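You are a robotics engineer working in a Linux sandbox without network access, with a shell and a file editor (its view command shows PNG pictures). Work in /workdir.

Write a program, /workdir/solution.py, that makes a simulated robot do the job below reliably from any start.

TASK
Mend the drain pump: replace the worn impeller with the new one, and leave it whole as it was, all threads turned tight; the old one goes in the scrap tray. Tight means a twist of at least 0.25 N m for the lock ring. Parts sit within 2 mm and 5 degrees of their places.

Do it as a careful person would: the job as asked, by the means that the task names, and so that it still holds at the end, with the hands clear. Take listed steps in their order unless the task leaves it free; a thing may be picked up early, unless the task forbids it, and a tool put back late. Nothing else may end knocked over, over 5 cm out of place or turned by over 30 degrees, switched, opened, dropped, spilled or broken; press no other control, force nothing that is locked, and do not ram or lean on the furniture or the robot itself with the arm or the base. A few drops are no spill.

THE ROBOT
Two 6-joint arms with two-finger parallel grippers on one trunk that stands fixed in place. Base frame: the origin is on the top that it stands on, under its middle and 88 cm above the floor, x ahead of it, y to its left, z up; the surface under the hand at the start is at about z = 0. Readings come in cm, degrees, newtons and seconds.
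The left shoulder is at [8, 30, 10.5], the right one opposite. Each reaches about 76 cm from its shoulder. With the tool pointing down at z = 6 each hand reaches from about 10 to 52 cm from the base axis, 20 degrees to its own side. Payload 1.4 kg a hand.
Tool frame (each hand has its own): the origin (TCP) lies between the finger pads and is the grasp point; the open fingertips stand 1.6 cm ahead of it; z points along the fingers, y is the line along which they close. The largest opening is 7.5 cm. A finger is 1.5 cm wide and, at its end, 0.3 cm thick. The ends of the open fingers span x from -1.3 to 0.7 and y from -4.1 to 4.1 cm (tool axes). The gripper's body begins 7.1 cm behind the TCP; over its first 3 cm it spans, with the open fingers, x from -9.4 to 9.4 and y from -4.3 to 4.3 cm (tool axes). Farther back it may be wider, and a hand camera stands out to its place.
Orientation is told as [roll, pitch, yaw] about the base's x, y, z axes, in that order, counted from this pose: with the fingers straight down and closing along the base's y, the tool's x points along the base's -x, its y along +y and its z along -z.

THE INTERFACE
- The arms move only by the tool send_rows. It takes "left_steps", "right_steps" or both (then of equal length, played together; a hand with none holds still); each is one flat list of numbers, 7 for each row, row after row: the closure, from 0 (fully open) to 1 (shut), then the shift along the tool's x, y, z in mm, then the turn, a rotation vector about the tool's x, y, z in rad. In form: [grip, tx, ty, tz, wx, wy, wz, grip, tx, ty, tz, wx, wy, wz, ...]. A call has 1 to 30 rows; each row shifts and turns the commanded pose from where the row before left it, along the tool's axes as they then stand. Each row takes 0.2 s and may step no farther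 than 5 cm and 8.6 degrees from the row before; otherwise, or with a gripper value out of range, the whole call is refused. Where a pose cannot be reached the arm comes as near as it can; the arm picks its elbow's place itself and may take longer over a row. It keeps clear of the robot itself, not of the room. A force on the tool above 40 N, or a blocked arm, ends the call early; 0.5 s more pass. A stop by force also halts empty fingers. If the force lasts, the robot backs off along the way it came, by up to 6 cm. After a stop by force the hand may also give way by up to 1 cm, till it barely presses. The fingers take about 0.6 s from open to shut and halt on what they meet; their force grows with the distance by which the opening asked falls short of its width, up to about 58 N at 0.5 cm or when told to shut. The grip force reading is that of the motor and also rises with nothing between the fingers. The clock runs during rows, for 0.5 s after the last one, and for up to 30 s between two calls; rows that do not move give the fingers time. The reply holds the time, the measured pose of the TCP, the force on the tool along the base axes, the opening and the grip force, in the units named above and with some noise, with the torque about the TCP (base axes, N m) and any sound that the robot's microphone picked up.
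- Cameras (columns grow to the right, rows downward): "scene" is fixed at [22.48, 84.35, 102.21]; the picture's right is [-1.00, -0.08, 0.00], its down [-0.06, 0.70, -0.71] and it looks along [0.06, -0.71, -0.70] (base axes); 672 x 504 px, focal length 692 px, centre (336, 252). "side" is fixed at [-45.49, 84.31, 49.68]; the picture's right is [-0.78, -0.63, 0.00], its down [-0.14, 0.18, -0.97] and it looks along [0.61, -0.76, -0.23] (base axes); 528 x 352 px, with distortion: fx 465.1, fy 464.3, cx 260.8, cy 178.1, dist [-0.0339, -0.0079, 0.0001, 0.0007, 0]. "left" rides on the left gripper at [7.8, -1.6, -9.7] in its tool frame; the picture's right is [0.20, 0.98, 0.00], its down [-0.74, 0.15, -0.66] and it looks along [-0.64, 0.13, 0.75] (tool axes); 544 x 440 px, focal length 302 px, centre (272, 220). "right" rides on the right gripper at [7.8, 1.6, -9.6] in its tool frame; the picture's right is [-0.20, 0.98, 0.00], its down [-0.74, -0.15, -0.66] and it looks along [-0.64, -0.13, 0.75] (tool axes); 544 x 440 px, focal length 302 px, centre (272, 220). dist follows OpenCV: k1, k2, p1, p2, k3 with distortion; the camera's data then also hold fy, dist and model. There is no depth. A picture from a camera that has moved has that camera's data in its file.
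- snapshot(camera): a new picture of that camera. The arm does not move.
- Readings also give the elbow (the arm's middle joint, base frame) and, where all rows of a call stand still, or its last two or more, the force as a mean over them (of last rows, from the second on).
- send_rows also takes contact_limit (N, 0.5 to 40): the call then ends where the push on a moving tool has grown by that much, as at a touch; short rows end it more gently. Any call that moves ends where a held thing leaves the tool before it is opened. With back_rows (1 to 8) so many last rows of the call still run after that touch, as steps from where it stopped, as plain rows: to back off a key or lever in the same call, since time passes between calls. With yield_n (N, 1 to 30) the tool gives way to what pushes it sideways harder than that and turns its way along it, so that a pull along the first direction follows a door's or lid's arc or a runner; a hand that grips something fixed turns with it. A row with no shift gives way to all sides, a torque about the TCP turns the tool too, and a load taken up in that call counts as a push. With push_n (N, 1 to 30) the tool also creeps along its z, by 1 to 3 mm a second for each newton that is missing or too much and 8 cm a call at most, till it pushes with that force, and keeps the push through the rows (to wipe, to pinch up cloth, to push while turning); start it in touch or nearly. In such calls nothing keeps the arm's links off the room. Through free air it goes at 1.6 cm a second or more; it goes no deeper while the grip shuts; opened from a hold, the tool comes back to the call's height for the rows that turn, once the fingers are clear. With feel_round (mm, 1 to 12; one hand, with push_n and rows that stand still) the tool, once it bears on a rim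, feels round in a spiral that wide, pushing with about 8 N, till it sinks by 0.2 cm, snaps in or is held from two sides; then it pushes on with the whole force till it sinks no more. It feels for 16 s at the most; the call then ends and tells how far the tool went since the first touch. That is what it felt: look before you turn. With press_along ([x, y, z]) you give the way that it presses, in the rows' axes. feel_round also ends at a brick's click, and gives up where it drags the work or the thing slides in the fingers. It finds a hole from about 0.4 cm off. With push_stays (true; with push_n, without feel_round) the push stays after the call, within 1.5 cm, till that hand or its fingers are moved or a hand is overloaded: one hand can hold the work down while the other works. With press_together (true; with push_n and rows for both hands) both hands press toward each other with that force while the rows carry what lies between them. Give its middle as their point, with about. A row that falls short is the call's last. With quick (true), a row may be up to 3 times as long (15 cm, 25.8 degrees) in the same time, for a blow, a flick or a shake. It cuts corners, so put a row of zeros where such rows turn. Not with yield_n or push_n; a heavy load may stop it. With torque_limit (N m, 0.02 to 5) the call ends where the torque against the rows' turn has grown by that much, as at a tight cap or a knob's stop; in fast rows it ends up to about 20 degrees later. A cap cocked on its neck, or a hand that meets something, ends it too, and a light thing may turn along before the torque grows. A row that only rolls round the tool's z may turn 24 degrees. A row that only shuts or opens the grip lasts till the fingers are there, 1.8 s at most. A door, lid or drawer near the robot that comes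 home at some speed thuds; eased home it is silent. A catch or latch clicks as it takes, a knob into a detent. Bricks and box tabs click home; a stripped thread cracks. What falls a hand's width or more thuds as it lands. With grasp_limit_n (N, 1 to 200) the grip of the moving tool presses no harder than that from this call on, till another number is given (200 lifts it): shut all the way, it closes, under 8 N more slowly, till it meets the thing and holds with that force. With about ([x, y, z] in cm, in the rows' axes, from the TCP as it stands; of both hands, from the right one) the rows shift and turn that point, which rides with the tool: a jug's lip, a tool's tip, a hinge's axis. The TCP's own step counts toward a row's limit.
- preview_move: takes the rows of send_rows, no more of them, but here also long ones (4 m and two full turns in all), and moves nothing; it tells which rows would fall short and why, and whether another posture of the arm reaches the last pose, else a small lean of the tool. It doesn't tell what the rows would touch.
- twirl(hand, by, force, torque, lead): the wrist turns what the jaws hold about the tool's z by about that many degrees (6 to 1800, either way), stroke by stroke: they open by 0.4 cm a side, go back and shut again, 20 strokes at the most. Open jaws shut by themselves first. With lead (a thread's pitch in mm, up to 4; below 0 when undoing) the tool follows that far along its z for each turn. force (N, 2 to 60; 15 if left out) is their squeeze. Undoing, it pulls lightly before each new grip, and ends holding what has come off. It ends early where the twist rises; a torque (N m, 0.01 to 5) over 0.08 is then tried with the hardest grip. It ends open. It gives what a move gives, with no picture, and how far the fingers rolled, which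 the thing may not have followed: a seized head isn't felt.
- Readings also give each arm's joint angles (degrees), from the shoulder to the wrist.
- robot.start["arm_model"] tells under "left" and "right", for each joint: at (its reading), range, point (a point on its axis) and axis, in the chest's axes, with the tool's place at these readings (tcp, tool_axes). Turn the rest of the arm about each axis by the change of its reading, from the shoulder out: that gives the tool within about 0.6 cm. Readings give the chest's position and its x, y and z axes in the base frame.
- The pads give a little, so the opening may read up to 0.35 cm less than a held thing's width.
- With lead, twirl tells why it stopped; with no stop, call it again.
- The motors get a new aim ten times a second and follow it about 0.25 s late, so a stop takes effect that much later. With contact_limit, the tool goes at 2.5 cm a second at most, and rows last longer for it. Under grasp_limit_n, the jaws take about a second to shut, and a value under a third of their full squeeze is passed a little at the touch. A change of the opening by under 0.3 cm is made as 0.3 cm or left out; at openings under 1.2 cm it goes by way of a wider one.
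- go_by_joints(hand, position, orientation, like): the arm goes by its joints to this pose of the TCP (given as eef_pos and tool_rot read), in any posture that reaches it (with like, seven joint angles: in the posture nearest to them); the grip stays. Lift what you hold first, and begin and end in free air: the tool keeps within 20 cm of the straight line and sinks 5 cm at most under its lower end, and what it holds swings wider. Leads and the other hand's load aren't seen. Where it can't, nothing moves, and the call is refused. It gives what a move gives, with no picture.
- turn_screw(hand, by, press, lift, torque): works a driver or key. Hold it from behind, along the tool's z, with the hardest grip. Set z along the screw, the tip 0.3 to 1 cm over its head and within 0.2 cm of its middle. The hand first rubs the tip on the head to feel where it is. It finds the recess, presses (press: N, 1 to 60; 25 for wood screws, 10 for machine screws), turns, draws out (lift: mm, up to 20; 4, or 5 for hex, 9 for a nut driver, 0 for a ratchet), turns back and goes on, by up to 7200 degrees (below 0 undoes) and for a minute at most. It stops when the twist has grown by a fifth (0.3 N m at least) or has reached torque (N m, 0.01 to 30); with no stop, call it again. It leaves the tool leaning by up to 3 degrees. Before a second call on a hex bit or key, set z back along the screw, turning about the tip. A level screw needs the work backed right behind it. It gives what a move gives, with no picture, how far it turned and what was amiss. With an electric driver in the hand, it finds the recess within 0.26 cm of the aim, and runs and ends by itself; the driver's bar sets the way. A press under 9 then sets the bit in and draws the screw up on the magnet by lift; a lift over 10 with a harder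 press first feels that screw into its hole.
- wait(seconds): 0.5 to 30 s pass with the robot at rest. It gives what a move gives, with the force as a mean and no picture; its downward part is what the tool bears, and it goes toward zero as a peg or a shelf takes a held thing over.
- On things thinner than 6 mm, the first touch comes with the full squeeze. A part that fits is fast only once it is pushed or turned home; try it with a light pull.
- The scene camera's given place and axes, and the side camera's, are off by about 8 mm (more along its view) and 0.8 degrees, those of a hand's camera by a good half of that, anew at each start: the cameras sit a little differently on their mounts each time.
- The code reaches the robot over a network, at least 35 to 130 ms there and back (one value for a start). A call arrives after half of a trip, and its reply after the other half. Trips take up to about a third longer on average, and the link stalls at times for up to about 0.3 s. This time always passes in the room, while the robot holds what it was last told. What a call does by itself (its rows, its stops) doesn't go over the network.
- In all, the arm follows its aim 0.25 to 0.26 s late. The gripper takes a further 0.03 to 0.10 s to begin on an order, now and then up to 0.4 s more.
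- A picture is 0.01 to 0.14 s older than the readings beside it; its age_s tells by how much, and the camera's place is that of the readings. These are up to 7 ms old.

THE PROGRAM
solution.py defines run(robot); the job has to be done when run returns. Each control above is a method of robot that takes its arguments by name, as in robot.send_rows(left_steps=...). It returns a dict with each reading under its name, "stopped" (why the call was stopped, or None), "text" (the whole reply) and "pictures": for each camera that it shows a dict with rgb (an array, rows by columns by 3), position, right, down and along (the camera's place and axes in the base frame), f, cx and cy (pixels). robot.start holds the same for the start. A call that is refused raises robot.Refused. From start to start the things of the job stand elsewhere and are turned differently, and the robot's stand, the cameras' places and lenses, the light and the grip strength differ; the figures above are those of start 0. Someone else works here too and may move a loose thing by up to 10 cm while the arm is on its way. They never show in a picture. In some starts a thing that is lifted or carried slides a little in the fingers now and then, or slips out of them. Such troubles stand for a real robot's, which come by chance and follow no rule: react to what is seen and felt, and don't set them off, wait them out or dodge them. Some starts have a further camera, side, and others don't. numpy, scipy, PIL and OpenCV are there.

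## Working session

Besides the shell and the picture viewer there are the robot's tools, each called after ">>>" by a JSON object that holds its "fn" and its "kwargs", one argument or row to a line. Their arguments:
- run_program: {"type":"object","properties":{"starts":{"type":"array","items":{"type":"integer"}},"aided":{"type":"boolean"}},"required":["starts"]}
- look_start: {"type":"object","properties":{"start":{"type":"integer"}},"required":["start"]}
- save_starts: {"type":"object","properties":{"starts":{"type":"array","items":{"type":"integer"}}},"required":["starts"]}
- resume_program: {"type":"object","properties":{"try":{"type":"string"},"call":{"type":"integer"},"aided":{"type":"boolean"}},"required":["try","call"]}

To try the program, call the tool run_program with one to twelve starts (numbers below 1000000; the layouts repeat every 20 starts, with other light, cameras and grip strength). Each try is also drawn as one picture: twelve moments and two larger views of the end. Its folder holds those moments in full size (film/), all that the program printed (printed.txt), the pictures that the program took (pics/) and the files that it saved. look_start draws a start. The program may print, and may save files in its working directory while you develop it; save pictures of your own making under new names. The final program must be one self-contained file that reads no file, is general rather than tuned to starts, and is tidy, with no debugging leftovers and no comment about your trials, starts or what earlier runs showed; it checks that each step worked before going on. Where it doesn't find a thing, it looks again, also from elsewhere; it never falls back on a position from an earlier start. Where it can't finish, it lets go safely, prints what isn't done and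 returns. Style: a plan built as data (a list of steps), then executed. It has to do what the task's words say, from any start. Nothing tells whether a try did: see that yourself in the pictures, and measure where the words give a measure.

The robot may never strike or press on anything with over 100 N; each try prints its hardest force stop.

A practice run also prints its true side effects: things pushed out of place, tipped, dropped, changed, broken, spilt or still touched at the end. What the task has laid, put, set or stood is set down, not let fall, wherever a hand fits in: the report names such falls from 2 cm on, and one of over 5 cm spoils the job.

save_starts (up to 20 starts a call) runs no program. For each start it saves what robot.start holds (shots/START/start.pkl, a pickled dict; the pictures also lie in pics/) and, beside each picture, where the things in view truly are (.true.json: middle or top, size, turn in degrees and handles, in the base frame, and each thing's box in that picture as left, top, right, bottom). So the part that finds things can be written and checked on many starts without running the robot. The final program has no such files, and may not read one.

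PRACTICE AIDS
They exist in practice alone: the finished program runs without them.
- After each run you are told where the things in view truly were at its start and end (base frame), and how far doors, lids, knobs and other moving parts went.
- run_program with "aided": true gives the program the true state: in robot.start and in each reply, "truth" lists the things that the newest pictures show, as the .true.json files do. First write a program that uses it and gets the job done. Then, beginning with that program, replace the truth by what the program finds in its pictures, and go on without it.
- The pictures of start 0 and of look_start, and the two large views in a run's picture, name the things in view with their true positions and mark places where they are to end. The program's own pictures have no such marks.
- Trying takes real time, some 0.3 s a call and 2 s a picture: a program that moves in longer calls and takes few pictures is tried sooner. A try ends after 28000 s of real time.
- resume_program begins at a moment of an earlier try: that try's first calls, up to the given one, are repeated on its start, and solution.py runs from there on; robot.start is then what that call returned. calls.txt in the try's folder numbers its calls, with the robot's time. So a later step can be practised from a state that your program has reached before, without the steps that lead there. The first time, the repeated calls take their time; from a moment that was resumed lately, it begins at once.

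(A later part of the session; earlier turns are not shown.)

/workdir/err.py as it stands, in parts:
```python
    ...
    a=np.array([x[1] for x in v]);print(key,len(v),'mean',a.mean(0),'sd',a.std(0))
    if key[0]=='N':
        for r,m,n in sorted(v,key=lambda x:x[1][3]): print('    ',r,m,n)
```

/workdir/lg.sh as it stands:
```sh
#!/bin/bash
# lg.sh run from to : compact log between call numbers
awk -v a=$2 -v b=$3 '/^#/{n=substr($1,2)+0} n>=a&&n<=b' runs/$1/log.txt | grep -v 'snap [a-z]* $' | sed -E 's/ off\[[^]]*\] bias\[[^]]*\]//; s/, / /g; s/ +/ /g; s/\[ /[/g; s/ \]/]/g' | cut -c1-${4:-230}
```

>>> {"fn": "run_program", "kwargs": {
  "starts": [1040,2041,5044,11046,12052,13053,14054,15055,16056,17057,18058,19059],
  "aided": true
}}

```text
start 1040: the program ran to its end; ended at 650 s after 436 calls; force stops 0; side effects: none; picture: runs/035_start1040/film.png
truly, at the start (base frame, cm): coin trap middle [32.0, -10.0, 11.6], turned -90.0 degrees; inlet cover middle [32.0, -10.0, 13.0], turned -90.0 degrees; new impeller middle [31.5, 12.6, 2.7], turned -76.0 degrees; lock ring middle [32.0, -10.0, 11.0], turned -90.0 degrees; scrap top [39.0, -30.0, 1.3], turned -90.0 degrees; scrap tray middle [39.0, -30.0, 2.0], turned -90.0 degrees; wringer crank middle [34.5, 42.0, 14.5], turned to 0.0 degrees (shut 0.0, open 360.0); wringer top roller middle [33.0, 42.0, 19.9], turned to -0.0 degrees (shut 0.0, open 360.0); scrubbing brush middle [55.0, -40.0, 2.0], turned -165.0 degrees; drain pump middle [32.0, -10.0, 5.9], turned -90.0 degrees; pump board middle [33.0, -10.0, 1.0], turned -90.0 degrees; crank washer crank middle [25.0, -46.0, 21.9], turned to -0.0 degrees (shut 0.0, open 360.0); pump leaflet middle [60.0, -10.9, 14.3], turned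 -91.0 degrees; soap bar middle [58.0, -54.0, 1.7], turned -110.0 degrees; crank washer middle [25.0, -67.2, 12.0], turned 90.0 degrees
truly, at the end (base frame, cm): coin trap middle [32.0, -9.9, 11.6], turned -92.0 degrees; inlet cover middle [32.0, -10.0, 13.0], turned -93.0 degrees; new impeller middle [32.0, -10.0, 10.3], turned -89.0 degrees; lock ring middle [32.0, -10.0, 11.0], turned -61.0 degrees; worn impeller middle [39.0, -30.0, 3.1], turned -125.0 degrees; scrap top [39.0, -30.0, 1.3], turned -90.0 degrees; crank washer crank middle [25.0, -46.0, 21.9], turned to -0.0 degrees (shut 0.0, open 360.0); wringer top roller middle [33.0, 42.0, 19.9], turned to -0.0 degrees (shut 0.0, open 360.0); wringer crank middle [34.5, 42.0, 14.5], turned to 0.0 degrees (shut 0.0, open 360.0); scrap tray middle [39.0, -30.0, 2.0], turned -90.0 degrees; drain pump middle [32.0, -10.0, 5.9], turned -90.0 degrees; pump board middle [33.0, -10.0, 1.0], turned -90.0 degrees; scrubbing brush middle [55.0, -40.0, 2.0], turned -165.0 degrees; pump leaflet middle [60.0, -10.9, 14.3], turned -91.0 degrees; crank washer middle [25.0, -67.2, 12.0], turned 90.0 degrees; soap bar middle [58.0, -54.0, 1.7], turned -110.0 degrees
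truly, parts that move: wringer crank turns from 0 (shut) to 360 (open) degrees: 0 at the start, 0 to 0 on the way, 0 at the end; wringer top roller turns from 0 (shut) to 360 (open) degrees: -0 at the start, -0 to -0 on the way, -0 at the end; crank washer crank turns from 0 (shut) to 360 (open) degrees: -0 at the start, -0 to -0 on the way, -0 at the end
172   the new impeller is not where it was
203   a pose is out of the left arm's reach
300   the inlet cover does not go home
315   the inlet cover does not go home
done 436 852s

start 2041: the program ran to its end; ended at 569 s after 368 calls; force stops 0; side effects: none; picture: runs/035_start2041/film.png
truly, at the start (base frame, cm): coin trap middle [32.0, -10.0, 11.6], turned -90.0 degrees; inlet cover middle [32.0, -10.0, 13.0], turned -90.0 degrees; new impeller middle [34.3, 9.6, 2.7], turned -76.0 degrees; lock ring middle [32.0, -10.0, 11.0], turned -90.0 degrees; scrap top [39.0, -30.0, 1.3], turned -90.0 degrees; scrap tray middle [39.0, -30.0, 2.0], turned -90.0 degrees; wringer crank middle [34.5, 42.0, 14.5], turned to 0.0 degrees (shut 0.0, open 360.0); wringer top roller middle [33.0, 42.0, 19.9], turned to -0.0 degrees (shut 0.0, open 360.0); scrubbing brush middle [55.0, -40.0, 2.0], turned -165.0 degrees; drain pump middle [32.0, -10.0, 5.9], turned -90.0 degrees; pump board middle [33.0, -10.0, 1.0], turned -90.0 degrees; crank washer crank middle [25.0, -46.0, 21.9], turned to -0.0 degrees (shut 0.0, open 360.0); pump leaflet middle [57.0, -10.0, 14.3], turned -90.0 degrees; soap bar middle [58.0, -54.0, 1.7], turned -110.0 degrees; crank washer middle [25.0, -67.2, 12.0], turned 90.0 degrees; crank washer paddle middle [25.0, -68.0, 5.2], turned to -0.0 degrees (shut 0.0, open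 360.0)
truly, at the end (base frame, cm): coin trap middle [32.0, -9.9, 11.6], turned -95.0 degrees; inlet cover middle [32.0, -9.9, 13.0], turned -102.0 degrees; new impeller middle [32.0, -10.0, 10.3], turned -130.0 degrees; lock ring middle [32.0, -10.0, 11.0], turned -46.0 degrees; worn impeller middle [39.0, -30.2, 3.1], turned -126.0 degrees; scrap top [39.0, -30.0, 1.3], turned -90.0 degrees; crank washer crank middle [25.0, -46.0, 21.9], turned to -0.0 degrees (shut 0.0, open 360.0); wringer top roller middle [33.0, 42.0, 19.9], turned to -0.0 degrees (shut 0.0, open 360.0); wringer crank middle [34.5, 42.0, 14.5], turned to 0.0 degrees (shut 0.0, open 360.0); scrap tray middle [39.0, -30.0, 2.0], turned -90.0 degrees; drain pump middle [32.0, -10.0, 5.9], turned -90.0 degrees; pump board middle [33.0, -10.0, 1.0], turned -90.0 degrees; scrubbing brush middle [55.0, -40.0, 2.0], turned -165.0 degrees; pump leaflet middle [57.0, -10.0, 14.3], turned -90.0 degrees; crank washer middle [25.0, -67.2, 12.0], turned 90.0 degrees; crank washer paddle middle [25.0, -68.0, 5.2], turned to -0.0 degrees (shut 0.0, open 360.0)
truly, parts that move: wringer crank turns from 0 (shut) to 360 (open) degrees: 0 at the start, 0 to 0 on the way, 0 at the end; wringer top roller turns from 0 (shut) to 360 (open) degrees: -0 at the start, -0 to -0 on the way, -0 at the end; crank washer crank turns from 0 (shut) to 360 (open) degrees: -0 at the start, -0 to -0 on the way, -0 at the end; crank washer paddle turns from 0 (shut) to 360 (open) degrees: -0 at the start, -0 to -0 on the way, -0 at the end
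done 368 765s

start 5044: the program ran to its end; ended at 597 s after 397 calls; force stops 0; side effects: none; picture: runs/035_start5044/film.png
truly, at the start (base frame, cm): coin trap middle [32.0, -5.0, 11.6], turned -90.0 degrees; inlet cover middle [32.0, -5.0, 13.0], turned -90.0 degrees; new impeller middle [28.7, 8.4, 2.7], turned -109.0 degrees; lock ring middle [32.0, -5.0, 11.0], turned -90.0 degrees; scrap top [39.0, -25.0, 1.3], turned -90.0 degrees; scrap tray middle [39.0, -25.0, 2.0], turned -90.0 degrees; wringer crank middle [34.5, 47.0, 14.5], turned to 0.0 degrees (shut 0.0, open 360.0); scrubbing brush middle [55.0, -35.0, 2.0], turned -165.0 degrees; wringer top roller middle [33.0, 47.0, 19.9], turned to -0.0 degrees (shut 0.0, open 360.0); crank washer crank middle [25.0, -41.0, 21.9], turned to -0.0 degrees (shut 0.0, open 360.0); drain pump middle [32.0, -5.0, 5.9], turned -90.0 degrees; pump board middle [33.0, -5.0, 1.0], turned -90.0 degrees; soap bar middle [58.0, -49.0, 1.7], turned -110.0 degrees; pump leaflet middle [60.2, -6.9, 14.3], turned -90.0 degrees; crank washer middle [25.0, -62.2, 12.0], turned 90.0 degrees; crank washer paddle middle [25.0, -63.0, 5.2], turned to -0.0 degrees (shut 0.0, open 360.0)
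truly, at the end (base frame, cm): coin trap middle [32.0, -4.9, 11.6], turned -92.0 degrees; inlet cover middle [32.0, -4.9, 13.0], turned -124.0 degrees; new impeller middle [32.0, -4.9, 10.3], turned -120.0 degrees; lock ring middle [32.0, -4.9, 11.0], turned -57.0 degrees; worn impeller middle [39.1, -25.0, 3.1], turned -125.0 degrees; scrap top [39.0, -25.0, 1.3], turned -90.0 degrees; crank washer crank middle [25.0, -41.0, 21.9], turned to -0.0 degrees (shut 0.0, open 360.0); wringer top roller middle [33.0, 47.0, 19.9], turned to -0.0 degrees (shut 0.0, open 360.0); wringer crank middle [34.5, 47.0, 14.5], turned to 0.0 degrees (shut 0.0, open 360.0); scrap tray middle [39.0, -25.0, 2.0], turned -90.0 degrees; drain pump middle [32.0, -4.9, 5.9], turned -91.0 degrees; pump board middle [33.0, -5.0, 1.0], turned -90.0 degrees; scrubbing brush middle [55.0, -35.0, 2.0], turned -165.0 degrees; pump leaflet middle [60.2, -6.9, 14.3], turned -90.0 degrees; crank washer middle [25.0, -62.2, 12.0], turned 90.0 degrees; crank washer paddle middle [25.0, -63.0, 5.2], turned to -0.0 degrees (shut 0.0, open 360.0)
truly, parts that move: wringer crank turns from 0 (shut) to 360 (open) degrees: 0 at the start, 0 to 0 on the way, 0 at the end; wringer top roller turns from 0 (shut) to 360 (open) degrees: -0 at the start, -0 to -0 on the way, -0 at the end; crank washer crank turns from 0 (shut) to 360 (open) degrees: -0 at the start, -0 to -0 on the way, -0 at the end; crank washer paddle turns from 0 (shut) to 360 (open) degrees: -0 at the start, -0 to -0 on the way, -0 at the end
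260   the inlet cover does not go home
277   the inlet cover does not go home
done 397 829s

start 11046: the program ran to its end; ended at 549 s after 355 calls; force stops 0; side effects: none; picture: runs/035_start11046/film.png
truly, at the start (base frame, cm): coin trap middle [32.0, -10.0, 11.6], turned -90.0 degrees; inlet cover middle [32.0, -10.0, 13.0], turned -90.0 degrees; new impeller middle [30.4, 4.6, 2.7], turned 30.0 degrees; lock ring middle [32.0, -10.0, 11.0], turned -90.0 degrees; scrap top [39.0, -30.0, 1.3], turned -90.0 degrees; scrap tray middle [39.0, -30.0, 2.0], turned -90.0 degrees; wringer crank middle [34.5, 42.0, 14.5], turned to 0.0 degrees (shut 0.0, open 360.0); wringer top roller middle [33.0, 42.0, 19.9], turned to -0.0 degrees (shut 0.0, open 360.0); scrubbing brush middle [55.0, -40.0, 2.0], turned -165.0 degrees; drain pump middle [32.0, -10.0, 5.9], turned -90.0 degrees; pump leaflet middle [57.7, -13.0, 14.3], turned -90.0 degrees; pump board middle [33.0, -10.0, 1.0], turned -90.0 degrees; crank washer crank middle [25.0, -46.0, 21.9], turned to -0.0 degrees (shut 0.0, open 360.0); soap bar middle [58.0, -54.0, 1.7], turned -110.0 degrees; crank washer middle [25.0, -67.2, 12.0], turned 90.0 degrees
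truly, at the end (base frame, cm): coin trap middle [31.9, -10.0, 11.6], turned -91.0 degrees; inlet cover middle [31.9, -10.0, 13.0], turned -92.0 degrees; new impeller middle [32.0, -10.0, 10.3], turned 18.0 degrees; lock ring middle [32.0, -10.0, 11.0], turned -54.0 degrees; worn impeller middle [38.9, -30.1, 3.1], turned -124.0 degrees; scrap top [39.0, -30.0, 1.3], turned -90.0 degrees; crank washer crank middle [25.0, -46.0, 21.9], turned to -0.0 degrees (shut 0.0, open 360.0); wringer top roller middle [33.0, 42.0, 19.9], turned to -0.0 degrees (shut 0.0, open 360.0); wringer crank middle [34.5, 42.0, 14.5], turned to 0.0 degrees (shut 0.0, open 360.0); scrap tray middle [39.0, -30.0, 2.0], turned -90.0 degrees; drain pump middle [32.0, -10.0, 5.9], turned -91.0 degrees; pump board middle [33.0, -10.0, 1.0], turned -90.0 degrees; scrubbing brush middle [55.0, -40.0, 2.0], turned -165.0 degrees; pump leaflet middle [57.7, -13.0, 14.3], turned -90.0 degrees; crank washer middle [25.0, -67.2, 12.0], turned 90.0 degrees; soap bar middle [58.0, -54.0, 1.7], turned -110.0 degrees
truly, parts that move: wringer crank turns from 0 (shut) to 360 (open) degrees: 0 at the start, 0 to 0 on the way, 0 at the end; wringer top roller turns from 0 (shut) to 360 (open) degrees: -0 at the start, -0 to -0 on the way, -0 at the end; crank washer crank turns from 0 (shut) to 360 (open) degrees: -0 at the start, -0 to -0 on the way, -0 at the end
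done 355 720s

start 12052: the program ran to its end; ended at 566 s after 364 calls; force stops 0; side effects: none; picture: runs/035_start12052/film.png
truly, at the start (base frame, cm): coin trap middle [32.0, -5.0, 11.6], turned -90.0 degrees; inlet cover middle [32.0, -5.0, 13.0], turned -90.0 degrees; new impeller middle [32.2, 9.6, 2.7], turned -112.0 degrees; lock ring middle [32.0, -5.0, 11.0], turned -90.0 degrees; scrap top [39.0, -25.0, 1.3], turned -90.0 degrees; scrap tray middle [39.0, -25.0, 2.0], turned -90.0 degrees; wringer crank middle [34.5, 47.0, 14.5], turned to 0.0 degrees (shut 0.0, open 360.0); scrubbing brush middle [55.0, -35.0, 2.0], turned -165.0 degrees; wringer top roller middle [33.0, 47.0, 19.9], turned to -0.0 degrees (shut 0.0, open 360.0); crank washer crank middle [25.0, -41.0, 21.9], turned to -0.0 degrees (shut 0.0, open 360.0); drain pump middle [32.0, -5.0, 5.9], turned -90.0 degrees; pump board middle [33.0, -5.0, 1.0], turned -90.0 degrees; soap bar middle [58.0, -49.0, 1.7], turned -110.0 degrees; pump leaflet middle [60.1, -5.9, 14.3], turned -89.0 degrees; crank washer middle [25.0, -62.2, 12.0], turned 90.0 degrees
truly, at the end (base frame, cm): coin trap middle [32.0, -4.9, 11.6], turned -99.0 degrees; inlet cover middle [32.0, -4.9, 13.0], turned -30.0 degrees; new impeller middle [32.0, -5.0, 10.3], turned -129.0 degrees; lock ring middle [32.0, -5.0, 11.0], turned -46.0 degrees; worn impeller middle [39.0, -25.1, 3.1], turned -123.0 degrees; scrap top [39.0, -25.0, 1.3], turned -90.0 degrees; crank washer crank middle [25.0, -41.0, 21.9], turned to -0.0 degrees (shut 0.0, open 360.0); wringer top roller middle [33.0, 47.0, 19.9], turned to -0.0 degrees (shut 0.0, open 360.0); wringer crank middle [34.5, 47.0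, 14.5], turned to 0.0 degrees (shut 0.0, open 360.0); scrap tray middle [39.0, -25.0, 2.0], turned -90.0 degrees; drain pump middle [32.0, -5.0, 5.9], turned -91.0 degrees; pump board middle [33.0, -5.0, 1.0], turned -90.0 degrees; scrubbing brush middle [55.0, -35.0, 2.0], turned -165.0 degrees; crank washer middle [25.0, -62.2, 12.0], turned 90.0 degrees; pump leaflet middle [60.1, -5.9, 14.3], turned -89.0 degrees
truly, parts that move: wringer crank turns from 0 (shut) to 360 (open) degrees: 0 at the start, 0 to 0 on the way, 0 at the end; wringer top roller turns from 0 (shut) to 360 (open) degrees: -0 at the start, -0 to -0 on the way, -0 at the end; crank washer crank turns from 0 (shut) to 360 (open) degrees: -0 at the start, -0 to -0 on the way, -0 at the end
done 364 771s

start 13053: the program ran to its end; ended at 572 s after 378 calls; force stops 0; side effects: none; picture: runs/035_start13053/film.png
truly, at the start (base frame, cm): coin trap middle [32.0, -5.0, 11.6], turned -90.0 degrees; inlet cover middle [32.0, -5.0, 13.0], turned -90.0 degrees; new impeller middle [28.9, 12.3, 2.7], turned 143.0 degrees; lock ring middle [32.0, -5.0, 11.0], turned -90.0 degrees; scrap top [39.0, -25.0, 1.3], turned -90.0 degrees; scrap tray middle [39.0, -25.0, 2.0], turned -90.0 degrees; wringer crank middle [34.5, 47.0, 14.5], turned to 0.0 degrees (shut 0.0, open 360.0); scrubbing brush middle [55.0, -35.0, 2.0], turned -165.0 degrees; wringer top roller middle [33.0, 47.0, 19.9], turned to -0.0 degrees (shut 0.0, open 360.0); crank washer crank middle [25.0, -41.0, 21.9], turned to -0.0 degrees (shut 0.0, open 360.0); drain pump middle [32.0, -5.0, 5.9], turned -90.0 degrees; pump board middle [33.0, -5.0, 1.0], turned -90.0 degrees; soap bar middle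 [58.0, -49.0, 1.7], turned -110.0 degrees; pump leaflet middle [58.3, -6.3, 14.3], turned -93.0 degrees; crank washer middle [25.0, -62.2, 12.0], turned 90.0 degrees; crank washer paddle middle [25.0, -63.0, 5.2], turned to -0.0 degrees (shut 0.0, open 360.0)
truly, at the end (base frame, cm): coin trap middle [32.0, -5.0, 11.6], turned -62.0 degrees; inlet cover middle [32.0, -4.9, 13.0], turned -30.0 degrees; new impeller middle [32.0, -4.9, 10.3], turned 127.0 degrees; lock ring middle [32.0, -4.9, 11.0], turned -66.0 degrees; worn impeller middle [39.1, -25.2, 3.1], turned -126.0 degrees; scrap top [39.0, -25.0, 1.3], turned -90.0 degrees; crank washer crank middle [25.0, -41.0, 21.9], turned to -0.0 degrees (shut 0.0, open 360.0); wringer top roller middle [33.0, 47.0, 19.9], turned to -0.0 degrees (shut 0.0, open 360.0); wringer crank middle [34.5, 47.0, 14.5], turned to 0.0 degrees (shut 0.0, open 360.0); scrap tray middle [39.0, -25.0, 2.0], turned -90.0 degrees; drain pump middle [32.0, -4.9, 5.9], turned -91.0 degrees; pump board middle [33.0, -5.0, 1.0], turned -90.0 degrees; scrubbing brush middle [55.0, -35.0, 2.0], turned -165.0 degrees; crank washer middle [25.0, -62.2, 12.0], turned 90.0 degrees; pump leaflet middle [58.3, -6.3, 14.3], turned -93.0 degrees; crank washer paddle middle [25.0, -63.0, 5.2], turned to -0.0 degrees (shut 0.0, open 360.0)
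truly, parts that move: wringer crank turns from 0 (shut) to 360 (open) degrees: 0 at the start, 0 to 0 on the way, 0 at the end; wringer top roller turns from 0 (shut) to 360 (open) degrees: -0 at the start, -0 to -0 on the way, -0 at the end; crank washer crank turns from 0 (shut) to 360 (open) degrees: -0 at the start, -0 to -0 on the way, -0 at the end; crank washer paddle turns from 0 (shut) to 360 (open) degrees: -0 at the start, -0 to -0 on the way, -0 at the end
253   the inlet cover does not go home
264   the inlet cover does not go home
done 378 768s

start 14054: the program ran to its end; ended at 595 s after 376 calls; force stops 0; side effects: none; picture: runs/035_start14054/film.png
truly, at the start (base frame, cm): coin trap middle [32.0, -5.0, 11.6], turned -90.0 degrees; inlet cover middle [32.0, -5.0, 13.0], turned -90.0 degrees; new impeller middle [33.1, 19.3, 2.7], turned -179.0 degrees; lock ring middle [32.0, -5.0, 11.0], turned -90.0 degrees; scrap top [39.0, -25.0, 1.3], turned -90.0 degrees; scrap tray middle [39.0, -25.0, 2.0], turned -90.0 degrees; wringer crank middle [34.5, 47.0, 14.5], turned to 0.0 degrees (shut 0.0, open 360.0); scrubbing brush middle [55.0, -35.0, 2.0], turned -165.0 degrees; wringer top roller middle [33.0, 47.0, 19.9], turned to -0.0 degrees (shut 0.0, open 360.0); crank washer crank middle [25.0, -41.0, 21.9], turned to -0.0 degrees (shut 0.0, open 360.0); drain pump middle [32.0, -5.0, 5.9], turned -90.0 degrees; pump board middle [33.0, -5.0, 1.0], turned -90.0 degrees; soap bar middle [58.0, -49.0, 1.7], turned -110.0 degrees; pump leaflet middle [57.0, -5.0, 14.3], turned -90.0 degrees; crank washer middle [25.0, -62.2, 12.0], turned 90.0 degrees; crank washer paddle middle [25.0, -63.0, 5.2], turned to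 -0.0 degrees (shut 0.0, open 360.0)
truly, at the end (base frame, cm): coin trap middle [32.0, -5.0, 11.6], turned -89.0 degrees; inlet cover middle [32.0, -5.0, 13.0], turned -90.0 degrees; new impeller middle [32.0, -5.0, 10.3], turned 117.0 degrees; lock ring middle [32.0, -5.0, 11.0], turned -59.0 degrees; worn impeller middle [38.9, -25.2, 3.1], turned -124.0 degrees; scrap top [39.0, -25.0, 1.3], turned -90.0 degrees; crank washer crank middle [25.0, -41.0, 21.9], turned to -0.0 degrees (shut 0.0, open 360.0); wringer top roller middle [33.0, 47.0, 19.9], turned to -0.0 degrees (shut 0.0, open 360.0); wringer crank middle [34.5, 47.0, 14.5], turned to 0.0 degrees (shut 0.0, open 360.0); scrap tray middle [39.0, -25.0, 2.0], turned -90.0 degrees; drain pump middle [32.0, -5.0, 5.9], turned -91.0 degrees; pump board middle [33.0, -5.0, 1.0], turned -90.0 degrees; scrubbing brush middle [55.0, -35.0, 2.0], turned -165.0 degrees; pump leaflet middle [57.0, -5.0, 14.3], turned -90.0 degrees; crank washer middle [25.0, -62.2, 12.0], turned 90.0 degrees; crank washer paddle middle [25.0, -63.0, 5.2], turned to -0.0 degrees (shut 0.0, open 360.0)
truly, parts that move: wringer crank turns from 0 (shut) to 360 (open) degrees: 0 at the start, 0 to 0 on the way, 0 at the end; wringer top roller turns from 0 (shut) to 360 (open) degrees: -0 at the start, -0 to -0 on the way, -0 at the end; crank washer crank turns from 0 (shut) to 360 (open) degrees: -0 at the start, -0 to -0 on the way, -0 at the end; crank washer paddle turns from 0 (shut) to 360 (open) degrees: -0 at the start, -0 to -0 on the way, -0 at the end
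done 376 789s

start 15055: the program ran to its end; ended at 680 s after 454 calls; force stops 0; side effects: none; picture: runs/035_start15055/film.png
truly, at the start (base frame, cm): coin trap middle [32.0, -5.0, 11.6], turned -90.0 degrees; inlet cover middle [32.0, -5.0, 13.0], turned -90.0 degrees; new impeller middle [33.8, 17.7, 2.7], turned 36.0 degrees; lock ring middle [32.0, -5.0, 11.0], turned -90.0 degrees; scrap top [39.0, -25.0, 1.3], turned -90.0 degrees; scrap tray middle [39.0, -25.0, 2.0], turned -90.0 degrees; wringer crank middle [34.5, 47.0, 14.5], turned to 0.0 degrees (shut 0.0, open 360.0); scrubbing brush middle [55.0, -35.0, 2.0], turned -165.0 degrees; wringer top roller middle [33.0, 47.0, 19.9], turned to -0.0 degrees (shut 0.0, open 360.0); crank washer crank middle [25.0, -41.0, 21.9], turned to -0.0 degrees (shut 0.0, open 360.0); drain pump middle [32.0, -5.0, 5.9], turned -90.0 degrees; pump board middle [33.0, -5.0, 1.0], turned -90.0 degrees; soap bar middle [58.0, -49.0, 1.7], turned -110.0 degrees; pump leaflet middle [59.7, -7.5, 14.3], turned -88.0 degrees; crank washer middle [25.0, -62.2, 12.0], turned 90.0 degrees
truly, at the end (base frame, cm): coin trap middle [32.0, -4.9, 11.6], turned -92.0 degrees; inlet cover middle [32.1, -4.9, 13.0], turned -90.0 degrees; new impeller middle [32.0, -4.9, 10.3], turned 17.0 degrees; lock ring middle [32.0, -4.9, 11.0], turned -68.0 degrees; worn impeller middle [39.1, -25.2, 3.1], turned -126.0 degrees; scrap top [39.0, -25.0, 1.3], turned -90.0 degrees; crank washer crank middle [25.0, -41.0, 21.9], turned to -0.0 degrees (shut 0.0, open 360.0); wringer top roller middle [33.0, 47.0, 19.9], turned to -0.0 degrees (shut 0.0, open 360.0); wringer crank middle [34.5, 47.0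, 14.5], turned to 0.0 degrees (shut 0.0, open 360.0); scrap tray middle [39.0, -25.0, 2.0], turned -90.0 degrees; drain pump middle [32.0, -4.9, 5.9], turned -91.0 degrees; pump board middle [33.0, -5.0, 1.0], turned -90.0 degrees; scrubbing brush middle [55.0, -35.0, 2.0], turned -165.0 degrees; crank washer middle [25.0, -62.2, 12.0], turned 90.0 degrees; pump leaflet middle [59.7, -7.5, 14.3], turned -88.0 degrees; soap bar middle [58.0, -49.0, 1.7], turned -110.0 degrees
truly, parts that move: wringer crank turns from 0 (shut) to 360 (open) degrees: 0 at the start, 0 to 0 on the way, 0 at the end; wringer top roller turns from 0 (shut) to 360 (open) degrees: -0 at the start, -0 to -0 on the way, -0 at the end; crank washer crank turns from 0 (shut) to 360 (open) degrees: -0 at the start, -0 to -0 on the way, -0 at the end
181   the new impeller is not where it was
done 454 1063s

start 16056: the program ran to its end; ended at 579 s after 370 calls; force stops 0; side effects: none; picture: runs/035_start16056/film.png
truly, at the start (base frame, cm): coin trap middle [32.0, -5.0, 11.6], turned -90.0 degrees; inlet cover middle [32.0, -5.0, 13.0], turned -90.0 degrees; new impeller middle [34.6, 13.4, 2.7], turned 41.0 degrees; lock ring middle [32.0, -5.0, 11.0], turned -90.0 degrees; scrap top [39.0, -25.0, 1.3], turned -90.0 degrees; scrap tray middle [39.0, -25.0, 2.0], turned -90.0 degrees; wringer crank middle [34.5, 47.0, 14.5], turned to 0.0 degrees (shut 0.0, open 360.0); scrubbing brush middle [55.0, -35.0, 2.0], turned -165.0 degrees; wringer top roller middle [33.0, 47.0, 19.9], turned to -0.0 degrees (shut 0.0, open 360.0); crank washer crank middle [25.0, -41.0, 21.9], turned to -0.0 degrees (shut 0.0, open 360.0); island cupboard drawer middle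 [46.2, 27.0, -14.3], slid to 0.0 (shut 0.0, open 42.0); drain pump middle [32.0, -5.0, 5.9], turned -90.0 degrees; pump board middle [33.0, -5.0, 1.0], turned -90.0 degrees; soap bar middle [58.0, -49.0, 1.7], turned -110.0 degrees; pump leaflet middle [58.1, -5.5, 14.3], turned -90.0 degrees; crank washer middle [25.0, -62.2, 12.0], turned 90.0 degrees
truly, at the end (base frame, cm): coin trap middle [32.0, -5.0, 11.6], turned -147.0 degrees; inlet cover middle [32.0, -5.0, 13.0], turned -31.0 degrees; new impeller middle [32.0, -4.9, 10.3], turned 17.0 degrees; lock ring middle [32.0, -4.9, 11.0], turned -63.0 degrees; worn impeller middle [39.2, -25.3, 3.1], turned -124.0 degrees; scrap top [39.0, -25.0, 1.3], turned -90.0 degrees; crank washer crank middle [25.0, -41.0, 21.9], turned to -0.0 degrees (shut 0.0, open 360.0); wringer top roller middle [33.0, 47.0, 19.9], turned to -0.0 degrees (shut 0.0, open 360.0); wringer crank middle [34.5, 47.0, 14.5], turned to 0.0 degrees (shut 0.0, open 360.0); scrap tray middle [39.0, -25.0, 2.0], turned -90.0 degrees; drain pump middle [32.0, -4.9, 5.9], turned -91.0 degrees; pump board middle [33.0, -5.0, 1.0], turned -90.0 degrees; scrubbing brush middle [55.0, -35.0, 2.0], turned -165.0 degrees; pump leaflet middle [58.1, -5.5, 14.3], turned -90.0 degrees; crank washer middle [25.0, -62.2, 12.0], turned 90.0 degrees; island cupboard drawer middle [46.2, 27.0, -14.3], slid to 0.0 (shut 0.0, open 42.0)
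truly, parts that move: wringer crank turns from 0 (shut) to 360 (open) degrees: 0 at the start, 0 to 0 on the way, 0 at the end; wringer top roller turns from 0 (shut) to 360 (open) degrees: -0 at the start, -0 to -0 on the way, -0 at the end; crank washer crank turns from 0 (shut) to 360 (open) degrees: -0 at the start, -0 to -0 on the way, -0 at the end; island cupboard drawer slides from 0 (shut) to 420 (open) mm: 0 at the start, 0 to 0 on the way, 0 at the end
done 370 784s

start 17057: the program ran to its end; ended at 562 s after 369 calls; force stops 0; side effects: none; picture: runs/035_start17057/film.png
truly, at the start (base frame, cm): inlet cover middle [32.0, -5.0, 13.0], turned -90.0 degrees; new impeller middle [30.8, 16.3, 2.7], turned -110.0 degrees; lock ring middle [32.0, -5.0, 11.0], turned -90.0 degrees; scrap top [39.0, -25.0, 1.3], turned -90.0 degrees; scrap tray middle [39.0, -25.0, 2.0], turned -90.0 degrees; wringer crank middle [34.5, 47.0, 14.5], turned to 0.0 degrees (shut 0.0, open 360.0); scrubbing brush middle [55.0, -35.0, 2.0], turned -165.0 degrees; crank washer crank middle [25.0, -41.0, 21.9], turned to -0.0 degrees (shut 0.0, open 360.0); drain pump middle [32.0, -5.0, 5.9], turned -90.0 degrees; pump board middle [33.0, -5.0, 1.0], turned -90.0 degrees; pump leaflet middle [58.3, -7.8, 14.3], turned -92.0 degrees; soap bar middle [58.0, -49.0, 1.7], turned -110.0 degrees; crank washer middle [25.0, -62.2, 12.0], turned 90.0 degrees
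truly, at the end (base frame, cm): coin trap middle [32.0, -4.9, 11.6], turned -141.0 degrees; inlet cover middle [32.1, -5.0, 13.0], turned -75.0 degrees; new impeller middle [32.0, -4.9, 10.3], turned -162.0 degrees; lock ring middle [32.0, -4.9, 11.0], turned -59.0 degrees; worn impeller middle [39.0, -25.3, 3.1], turned -124.0 degrees; scrap top [39.0, -25.0, 1.3], turned -90.0 degrees; crank washer crank middle [25.0, -41.0, 21.9], turned to -0.0 degrees (shut 0.0, open 360.0); scrap tray middle [39.0, -25.0, 2.0], turned -90.0 degrees; drain pump middle [32.0, -4.9, 5.9], turned -91.0 degrees; pump board middle [33.0, -5.0, 1.0], turned -90.0 degrees; scrubbing brush middle [55.0, -35.0, 2.0], turned -165.0 degrees; pump leaflet middle [58.3, -7.8, 14.3], turned -92.0 degrees; crank washer middle [25.0, -62.2, 12.0], turned 90.0 degrees
truly, parts that move: wringer crank turns from 0 (shut) to 360 (open) degrees: 0 at the start, 0 to 0 on the way, 0 at the end; crank washer crank turns from 0 (shut) to 360 (open) degrees: -0 at the start, -0 to -0 on the way, -0 at the end; wringer top roller turns from 0 (shut) to 360 (open) degrees: -0 at the start, -0 to -0 on the way, -0 at the end
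done 369 778s

start 18058: the program ran to its end; ended at 563 s after 367 calls; force stops 0; side effects: none; picture: runs/035_start18058/film.png
truly, at the start (base frame, cm): coin trap middle [32.0, -5.0, 11.6], turned -90.0 degrees; inlet cover middle [32.0, -5.0, 13.0], turned -90.0 degrees; new impeller middle [31.4, 12.2, 2.7], turned 151.0 degrees; lock ring middle [32.0, -5.0, 11.0], turned -90.0 degrees; scrap top [39.0, -25.0, 1.3], turned -90.0 degrees; scrap tray middle [39.0, -25.0, 2.0], turned -90.0 degrees; wringer crank middle [34.5, 47.0, 14.5], turned to 0.0 degrees (shut 0.0, open 360.0); scrubbing brush middle [55.0, -35.0, 2.0], turned -165.0 degrees; wringer top roller middle [33.0, 47.0, 19.9], turned to -0.0 degrees (shut 0.0, open 360.0); crank washer crank middle [25.0, -41.0, 21.9], turned to -0.0 degrees (shut 0.0, open 360.0); drain pump middle [32.0, -5.0, 5.9], turned -90.0 degrees; pump board middle [33.0, -5.0, 1.0], turned -90.0 degrees; soap bar middle [58.0, -49.0, 1.7], turned -110.0 degrees; pump leaflet middle [57.0, -5.0, 14.3], turned -90.0 degrees; crank washer middle [25.0, -62.2, 12.0], turned 90.0 degrees
truly, at the end (base frame, cm): coin trap middle [31.9, -5.0, 11.6], turned -150.0 degrees; inlet cover middle [31.9, -5.0, 13.0], turned -64.0 degrees; new impeller middle [32.0, -5.0, 10.3], turned 133.0 degrees; lock ring middle [32.0, -5.0, 11.0], turned -56.0 degrees; worn impeller middle [39.0, -25.3, 3.1], turned -126.0 degrees; scrap top [39.0, -25.0, 1.3], turned -90.0 degrees; crank washer crank middle [25.0, -41.0, 21.9], turned to -0.0 degrees (shut 0.0, open 360.0); wringer crank middle [34.5, 47.0, 14.5], turned to 0.0 degrees (shut 0.0, open 360.0); scrap tray middle [39.0, -25.0, 2.0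], turned -90.0 degrees; drain pump middle [32.0, -5.0, 5.9], turned -91.0 degrees; pump board middle [33.0, -5.0, 1.0], turned -90.0 degrees; scrubbing brush middle [55.0, -35.0, 2.0], turned -165.0 degrees; pump leaflet middle [57.0, -5.0, 14.3], turned -90.0 degrees; crank washer middle [25.0, -62.2, 12.0], turned 90.0 degrees; soap bar middle [58.0, -49.0, 1.7], turned -110.0 degrees
truly, parts that move: wringer crank turns from 0 (shut) to 360 (open) degrees: 0 at the start, 0 to 0 on the way, 0 at the end; wringer top roller turns from 0 (shut) to 360 (open) degrees: -0 at the start, -0 to -0 on the way, -0 at the end; crank washer crank turns from 0 (shut) to 360 (open) degrees: -0 at the start, -0 to -0 on the way, -0 at the end
191   the new impeller does not go home
done 367 764s

start 19059: the program ran to its end; ended at 633 s after 417 calls; force stops 0; side effects: none; picture: runs/035_start19059/film.png
truly, at the start (base frame, cm): coin trap middle [32.0, -5.0, 11.6], turned -90.0 degrees; inlet cover middle [32.0, -5.0, 13.0], turned -90.0 degrees; new impeller middle [33.3, 16.6, 2.7], turned 36.0 degrees; lock ring middle [32.0, -5.0, 11.0], turned -90.0 degrees; scrap top [39.0, -25.0, 1.3], turned -90.0 degrees; scrap tray middle [39.0, -25.0, 2.0], turned -90.0 degrees; wringer crank middle [34.5, 47.0, 14.5], turned to 0.0 degrees (shut 0.0, open 360.0); scrubbing brush middle [55.0, -35.0, 2.0], turned -165.0 degrees; wringer top roller middle [33.0, 47.0, 19.9], turned to -0.0 degrees (shut 0.0, open 360.0); crank washer crank middle [25.0, -41.0, 21.9], turned to -0.0 degrees (shut 0.0, open 360.0); drain pump middle [32.0, -5.0, 5.9], turned -90.0 degrees; pump board middle [33.0, -5.0, 1.0], turned -90.0 degrees; soap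 bar middle [58.0, -49.0, 1.7], turned -110.0 degrees; pump leaflet middle [58.8, -5.8, 14.3], turned -95.0 degrees; crank washer middle [25.0, -62.2, 12.0], turned 90.0 degrees
truly, at the end (base frame, cm): coin trap middle [32.0, -4.9, 11.6], turned -71.0 degrees; inlet cover middle [32.1, -4.9, 13.0], turned -118.0 degrees; new impeller middle [32.0, -4.9, 10.3], turned 7.0 degrees; lock ring middle [32.0, -4.9, 11.0], turned -101.0 degrees; worn impeller middle [39.0, -25.1, 3.1], turned -124.0 degrees; scrap top [39.0, -25.0, 1.3], turned -90.0 degrees; crank washer crank middle [25.0, -41.0, 21.9], turned to -0.0 degrees (shut 0.0, open 360.0); wringer top roller middle [33.0, 47.0, 19.9], turned to -0.0 degrees (shut 0.0, open 360.0); wringer crank middle [34.5, 47.0, 14.5], turned to 0.0 degrees (shut 0.0, open 360.0); scrap tray middle [39.0, -25.0, 2.0], turned -90.0 degrees; drain pump middle [32.0, -4.9, 5.9], turned -91.0 degrees; pump board middle [33.0, -5.0, 1.0], turned -90.0 degrees; scrubbing brush middle [55.0, -35.0, 2.0], turned -165.0 degrees; crank washer middle [25.0, -62.2, 12.0], turned 90.0 degrees; pump leaflet middle [58.8, -5.8, 14.3], turned -95.0 degrees; soap bar middle [58.0, -49.0, 1.7], turned -110.0 degrees
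truly, parts that move: wringer crank turns from 0 (shut) to 360 (open) degrees: 0 at the start, 0 to 0 on the way, 0 at the end; wringer top roller turns from 0 (shut) to 360 (open) degrees: -0 at the start, -0 to -0 on the way, -0 at the end; crank washer crank turns from 0 (shut) to 360 (open) degrees: -0 at the start, -0 to -0 on the way, -0 at the end
204   the new impeller does not go home
done 417 893s
```

```bash
cd /workdir && cp core.py core_v6.py && sed -i "s/if key\[0\]=='N':/if key[0] in os.environ.get('K','N'):/" err.py && K=NC python err.py 035; for r in 15055 19059; do grep -n '^==' runs/035_start$r/log.txt | cut -c1-50 | tr '\n' ' '; echo; ls runs/035_start$r/*.pkl | xargs -n1 basename | tr '\n' ' '; echo; done
```

```text
('C', 'r') 12 mean [-0.13 -0.01  0.05 11.51] sd [0.05 0.04 0.03 0.99]
     035_start15055 [-0.17  0.02  0.07 10.57] 3
     035_start19059 [-0.14  0.03  0.06 10.69] 7
     035_start1040 [-0.18  0.04  0.08 10.78] 11
     035_start13053 [-0.15 -0.04  0.05 10.89] 9
     035_start18058 [-0.14 -0.01 -0.05 10.93] 3
     035_start12052 [-0.2  -0.05  0.03 11.03] 3
     035_start16056 [-0.03 -0.07  0.05 11.03] 3
     035_start14054 [-0.04 -0.03  0.07 11.3 ] 4
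     035_start2041 [-0.15 -0.04  0.05 11.43] 4
     035_start11046 [-0.18  0.09  0.08 12.63] 3
     035_start17057 [-0.1  -0.04  0.02 13.33] 3
     035_start5044 [-0.12  0.02  0.05 13.45] 13
('N', 'l') 12 mean [ 0.06  0.   -0.04 18.66] sd [0.07 0.03 0.04 3.36]
     035_start19059 [-0.01  0.03 -0.1  14.5 ] 8
     035_start14054 [-0.05 -0.04  0.03 14.88] 5
     035_start17057 [ 0.08  0.01 -0.07 16.59] 7
     035_start15055 [-0.01 -0.01 -0.02 17.3 ] 4
     035_start18058 [-0.06 -0.03 -0.03 17.3 ] 7
     035_start13053 [ 0.09  0.01 -0.09 17.53] 3
     035_start12052 [ 0.15 -0.02 -0.01 17.54] 5
     035_start5044 [ 0.05  0.    0.   17.77] 3
     035_start16056 [ 0.15  0.03 -0.03 18.03] 7
     035_start1040 [ 0.1   0.01 -0.04 23.53] 9
     035_start2041 [ 0.13 -0.   -0.09 24.13] 7
     035_start11046 [ 0.13  0.06 -0.06 24.83] 3
('R', 'r') 12 mean [-0.12 -0.   -0.   11.52] sd [0.1  0.04 0.05 1.3 ]
('T', 'r') 12 mean [-0.02 -0.01  0.04  9.48] sd [0.03 0.02 0.02 0.43]
1:== 0 find the pump 0s [ 0.   -0.15  0.   -0.15   5:== 1 find the scrap tray 4s [-0.01  0.14 -0.03 - 9:== 2 measure the left hand against the pump 8s [ 15:== 3 find the new impeller 13s [-0.24 -0.13 -0. 19:== 4 undo the lock ring 16s [-0.24 -0.13 -0.03  104:== 5 set the lock ring aside 203s [-0.01  0.07 142:== 6 set the inlet cover aside 238s [ 0.03 -0. 177:== 7 set the coin trap aside 273s [ 0.01  0.01 218:== 8 put the worn impeller in the scrap tray 3 260:== 9 fit the new impeller 350s [ 0.18 -0.12 -0 327:== 10 fit the coin trap 412s [ 0.1   0.01 -0.3 377:== 11 fit the inlet cover 447s [ 0.09  0.02 -0 425:== 12 put the lock ring on 492s [-0.01 -0.26 - 485:== 13 turn the lock ring tight 538s [-0.01 -0. 647:== 14 see that the worn impeller lies in the s 652:== 15 clear the hands 1061s [ 0.26 -0.41  0.12 
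ck00_0.pkl ck01_3.pkl ck02_5.pkl ck03_9.pkl ck04_11.pkl ck05_76.pkl ck06_102.pkl ck07_125.pkl ck08_152.pkl ck09_178.pkl ck10_220.pkl ck11_250.pkl ck12_279.pkl ck13_314.pkl ck14_451.pkl ck15_453.pkl 
1:== 0 find the pump 0s [ 0.   -0.15  0.   -0.15   5:== 1 find the scrap tray 5s [-0.02  0.21  0.01 - 9:== 2 measure the left hand against the pump 9s [ 15:== 3 find the new impeller 14s [ 0.09  0.06 -0. 19:== 4 undo the lock ring 17s [ 0.09  0.06 -0.08  104:== 5 set the lock ring aside 196s [ 0.07  0.17 138:== 6 set the inlet cover aside 231s [ 0.09 -0. 177:== 7 set the coin trap aside 271s [ 0.1  -0.14 217:== 8 put the worn impeller in the scrap tray 3 259:== 9 fit the new impeller 346s [ 0.25 -0.12 -0 339:== 10 fit the coin trap 416s [ 0.22  0.02 -0.4 401:== 11 fit the inlet cover 463s [ 0.18 -0.18 -0 465:== 12 put the lock ring on 516s [ 0.08 -0.12 - 523:== 13 turn the lock ring tight 574s [ 0.06 -0. 627:== 14 see that the worn impeller lies in the s 632:== 15 clear the hands 891s [ 0.31 -0.12 -0.24  
ck00_0.pkl ck01_3.pkl ck02_5.pkl ck03_9.pkl ck04_11.pkl ck05_76.pkl ck06_99.pkl ck07_125.pkl ck08_151.pkl ck09_177.pkl ck10_225.pkl ck11_261.pkl ck12_298.pkl ck13_331.pkl ck14_414.pkl ck15_416.pkl 
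```

```bash
cd /workdir && ./lg.sh 035_start13053 240 282 200 | grep -v -E 'File|\^|snap (left|right)$' | cut -c1-170
```

```text
#240 t350 r pick_up/close_on/relax n1 p[22.25 -15.63 3.68] F[0.4 0.6 0.3] T[0.0 0.0 0.0] g4.99/0.0 
#241 t352 r grip n3 p[22.25 -15.62 3.69] F[0.7 0.4 -0.6] T[0.01 0.02 0.01] g3.08/26.5 C[22.5 -15.9 2.7]y-33t0 
#242 t353 r pick_up/bring/go n2 p[22.48 -15.45 4.96] F[-0.4 -0.2 -1.9] T[0.03 -0.04 -0.01] g3.08/26.2 C[22.7 -15.7 4.0]y-33t1 
#243 t357 r lower_onto_pump/travel/go n16 p[31.89 -4.82 17.98] F[-3.6 -2.8 -3.8] T[0.01 -0.07 -0.02] g3.08/25.7 C[32.1 -5.2 17.0]y-30t1 
 sight_pump sup149 sh0.81 tcp[-0.03 -0.34 17.99]
 sight_load sup74 sh0.91 grasp[0.18 0. 2.84] pitch-10.4 at[0.21 -0.12 15.17] ax[0.1 0.1]
#245 t358 r lower_onto_pump/bring/go n4 p[31.75 -4.73 16.87] F[2.9 2.5 2.1] T[-0.04 0.06 0.04] g3.08/26.2 C[31.9 -5.1 15.8]y-29t0 
 sight_pump sup156 sh0.81 tcp[-0.22 -0.23 16.83]
 sight_load sup74 sh0.91 grasp[0.19 -0. 2.87] pitch-10.7 at[0. -0.02 13.98] ax[0.8 0.6]
#247 t360 r lower_onto_pump/bring/go n4 p[31.8 -4.71 16.54] F[2.6 3.3 2.2] T[0.01 0.06 0.05] g3.08/26.0 C[32.0 -5.1 15.5]y-29t1 
 sight_pump sup155 sh0.80 tcp[-0.19 -0.2 16.49]
 sight_load sup70 sh0.87 grasp[0.19 -0.01 2.88] pitch-10.9 at[0.06 0.03 13.63] ax[0.2 0.1]
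#249 t361 r lower_onto_pump/bring/go n4 p[31.73 -4.78 16.3] F[3.8 3.6 1.0] T[-0.05 0.01 0.02] g3.08/26.2 C[31.9 -5.1 15.2]y-29t1 
 sight_pump sup149 sh0.76 tcp[-0.26 -0.24 16.23]
 sight_load sup75 sh0.94 grasp[0.19 -0.01 2.89] pitch-10.9 at[-0. -0.02 13.36] ax[0.3 0.2]
#251 t365 r lower_onto_pump/bring/go n13 p[31.68 -4.81 14.84] F[1.8 1.8 5.6] T[0.0 0.01 0.01] g3.08/26.1 C[31.9 -5.2 13.8]y-29t3 
 sight_pump sup177 sh0.84 tcp[-0.31 -0.29 14.85]
#253 t367 r lower_onto_pump/bring/go n7 p[31.63 -4.85 17.45] F[-3.1 -4.2 -2.1] T[0.04 -0.06 0.03] g3.08/25.6 C[31.8 -5.2 16.5]y-29t2 
!! the inlet cover does not go home
#254 t368 r lower_onto_pump/travel/go n6 p[31.77 -4.78 18.01] F[-3.6 -3.9 -2.5] T[0.01 -0.02 -0.03] g3.08/26.2 C[31.9 -5.1 17.0]y-29t2 
 sight_pump sup151 sh0.82 tcp[-0.23 -0.22 17.97]
 sight_load sup68 sh0.83 grasp[0.18 -0.01 2.88] pitch-10.8 at[0.09 0.05 15.11] ax[-0.7 -0.5]
#256 t370 r lower_onto_pump/bring/go n4 p[31.69 -4.9 17.09] F[0.6 0.0 1.0] T[-0.07 0.01 -0.04] g3.08/26.1 C[31.8 -5.2 16.1]y-29t1 
 sight_pump sup161 sh0.85 tcp[-0.35 -0.28 17.17]
 sight_load sup71 sh0.88 grasp[0.18 -0. 2.89] pitch-10.9 at[-0.08 -0.04 14.29] ax[0.2 0.]
#258 t371 r lower_onto_pump/bring/go n4 p[31.7 -4.91 16.39] F[3.2 4.2 1.5] T[0.0 0.06 0.07] g3.08/26.1 C[31.8 -5.2 15.3]y-29t1 
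 sight_pump sup154 sh0.79 tcp[-0.35 -0.26 16.35]
 sight_load sup73 sh0.91 grasp[0.18 -0. 2.89] pitch-11.0 at[-0.1 -0.02 13.48] ax[0.4 0.]
#260 t373 r lower_onto_pump/bring/go n4 p[31.74 -4.86 16.16] F[2.7 2.4 1.9] T[0.01 0.02 0.03] g3.08/26.1 C[31.9 -5.2 15.1]y-29t1 
 sight_pump sup158 sh0.81 tcp[-0.31 -0.29 16.11]
 sight_load sup73 sh0.91 grasp[0.19 -0.01 2.89] pitch-11.0 at[-0.04 -0.04 13.23] ax[0.1 -0.]
#262 t376 r lower_onto_pump/bring/go n12 p[31.71 -4.81 14.86] F[2.4 1.9 6.1] T[0.01 0.02 0.0] g3.08/25.9 C[31.9 -5.1 13.8]y-29t3 
 sight_pump sup182 sh0.86 tcp[-0.32 -0.29 14.84]
#264 t378 r lower_onto_pump/bring/go n7 p[31.73 -4.8 17.49] F[-3.0 -2.4 -3.3] T[0.02 -0.04 0.0] g3.08/26.4 T[32.0 -5.0 11.6]y-61t0 C[31.9 -5.1 16.5]y-29t2 
!! the inlet cover does not go home
#265 t380 r lower_onto_pump/travel/go n6 p[31.88 -4.67 17.91] F[-2.7 -3.1 -2.7] T[0.04 0.01 0.05] g3.08/26.3 C[32.0 -5.0 16.9]y-29t2 
 sight_pump sup148 sh0.80 tcp[-0.13 -0.11 17.93]
 sight_load sup72 sh0.90 grasp[0.17 -0. 2.9] pitch-10.9 at[0.17 0.15 15.05] ax[-0.2 -0.1]
#267 t381 r lower_onto_pump/bring/go n4 p[31.92 -4.69 16.92] F[3.1 3.0 1.9] T[0.01 0.03 0.01] g3.08/26.3 C[32.1 -5.0 15.9]y-29t1 
 sight_pump sup162 sh0.85 tcp[-0.1 -0.1 16.87]
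 sight_load sup72 sh0.88 grasp[0.18 0. 2.88] pitch-10.8 at[0.15 0.14 14.01] ax[0.3 0.1]
#269 t382 r lower_onto_pump/bring/go n4 p[31.85 -4.69 16.48] F[3.2 2.4 2.0] T[-0.05 0.05 0.06] g3.08/26.6 C[32.1 -5.1 15.4]y-30t1 
 sight_pump sup156 sh0.80 tcp[-0.12 -0.17 16.43]
 sight_load sup71 sh0.87 grasp[0.18 -0. 2.89] pitch-10.9 at[0.15 0.07 13.56] ax[0. 0.2]
#271 t384 r lower_onto_pump/bring/go n4 p[31.83 -4.68 16.24] F[4.1 3.1 2.5] T[-0.05 0.03 -0.04] g3.08/26.5 C[32.1 -5.0 15.2]y-30t1 
 sight_pump sup156 sh0.80 tcp[-0.12 -0.16 16.15]
 sight_load sup73 sh0.90 grasp[0.19 -0. 2.88] pitch-10.9 at[0.15 0.07 13.28] ax[0.1 0.1]
#273 t387 r lower_onto_pump/bring/go n12 p[31.81 -4.65 14.1] F[3.3 3.0 2.1] T[-0.03 0.02 0.03] g3.08/26.2 C[32.1 -5.0 13.0]y-30t1 
 sight_pump sup185 sh0.89 tcp[-0.15 -0.18 14.02]
#275 t388 r lower_onto_pump/let_go/relax n1 p[31.84 -4.68 14.08] F[0.3 0.2 -0.4] T[0.02 0.0 -0.02] g3.08/25.9 
#276 t389 r grip n3 p[31.85 -4.68 14.08] F[0.7 0.9 -0.1] T[-0.01 -0.01 0.0] g4.99/0.0 C[32.1 -5.0 13.0]y-30t0 
#277 t391 r lower_onto_pump/let_go/go n5 p[31.77 -4.74 17.98] F[-3.2 -2.6 -3.1] T[0.04 0.0 0.01] g4.99/0.0 
 sight_pump sup224 sh0.90 tcp[-0.31 -0.25 18.]
 sight_seated [0.01 -0. 11.19] ax[0. 0.1] sup121 sh0.96
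== 12 put the lock ring on 493s [-0.03 0.07 -0.63 0.21 -0.2 -0.67 0.34 1.18 0.95 0.71 0.6 0.86]
 best_grasp right swing0 tilt10
#279 t395 r pick_up/travel/go n17 p[26.14 -23.43 7.92] F[-1.1 0.2 1.5] T[-0.02 0.01 -0.05] g7.5/0.1 
 sight_loose lock ring [27.81 -22.78 0.74] ax[0.1 0.4] sup105 sh0.91
#281 t397 r pick_up/close_on/go n6 p[26.87 -22.52 4.66] F[0.3 -0.3 1.8] T[0.02 0.05 0.02] g7.5/0.0 
 sight_loose lock ring [27.72 -22.62 0.81] ax[0. 0.7] sup121 sh0.89
```

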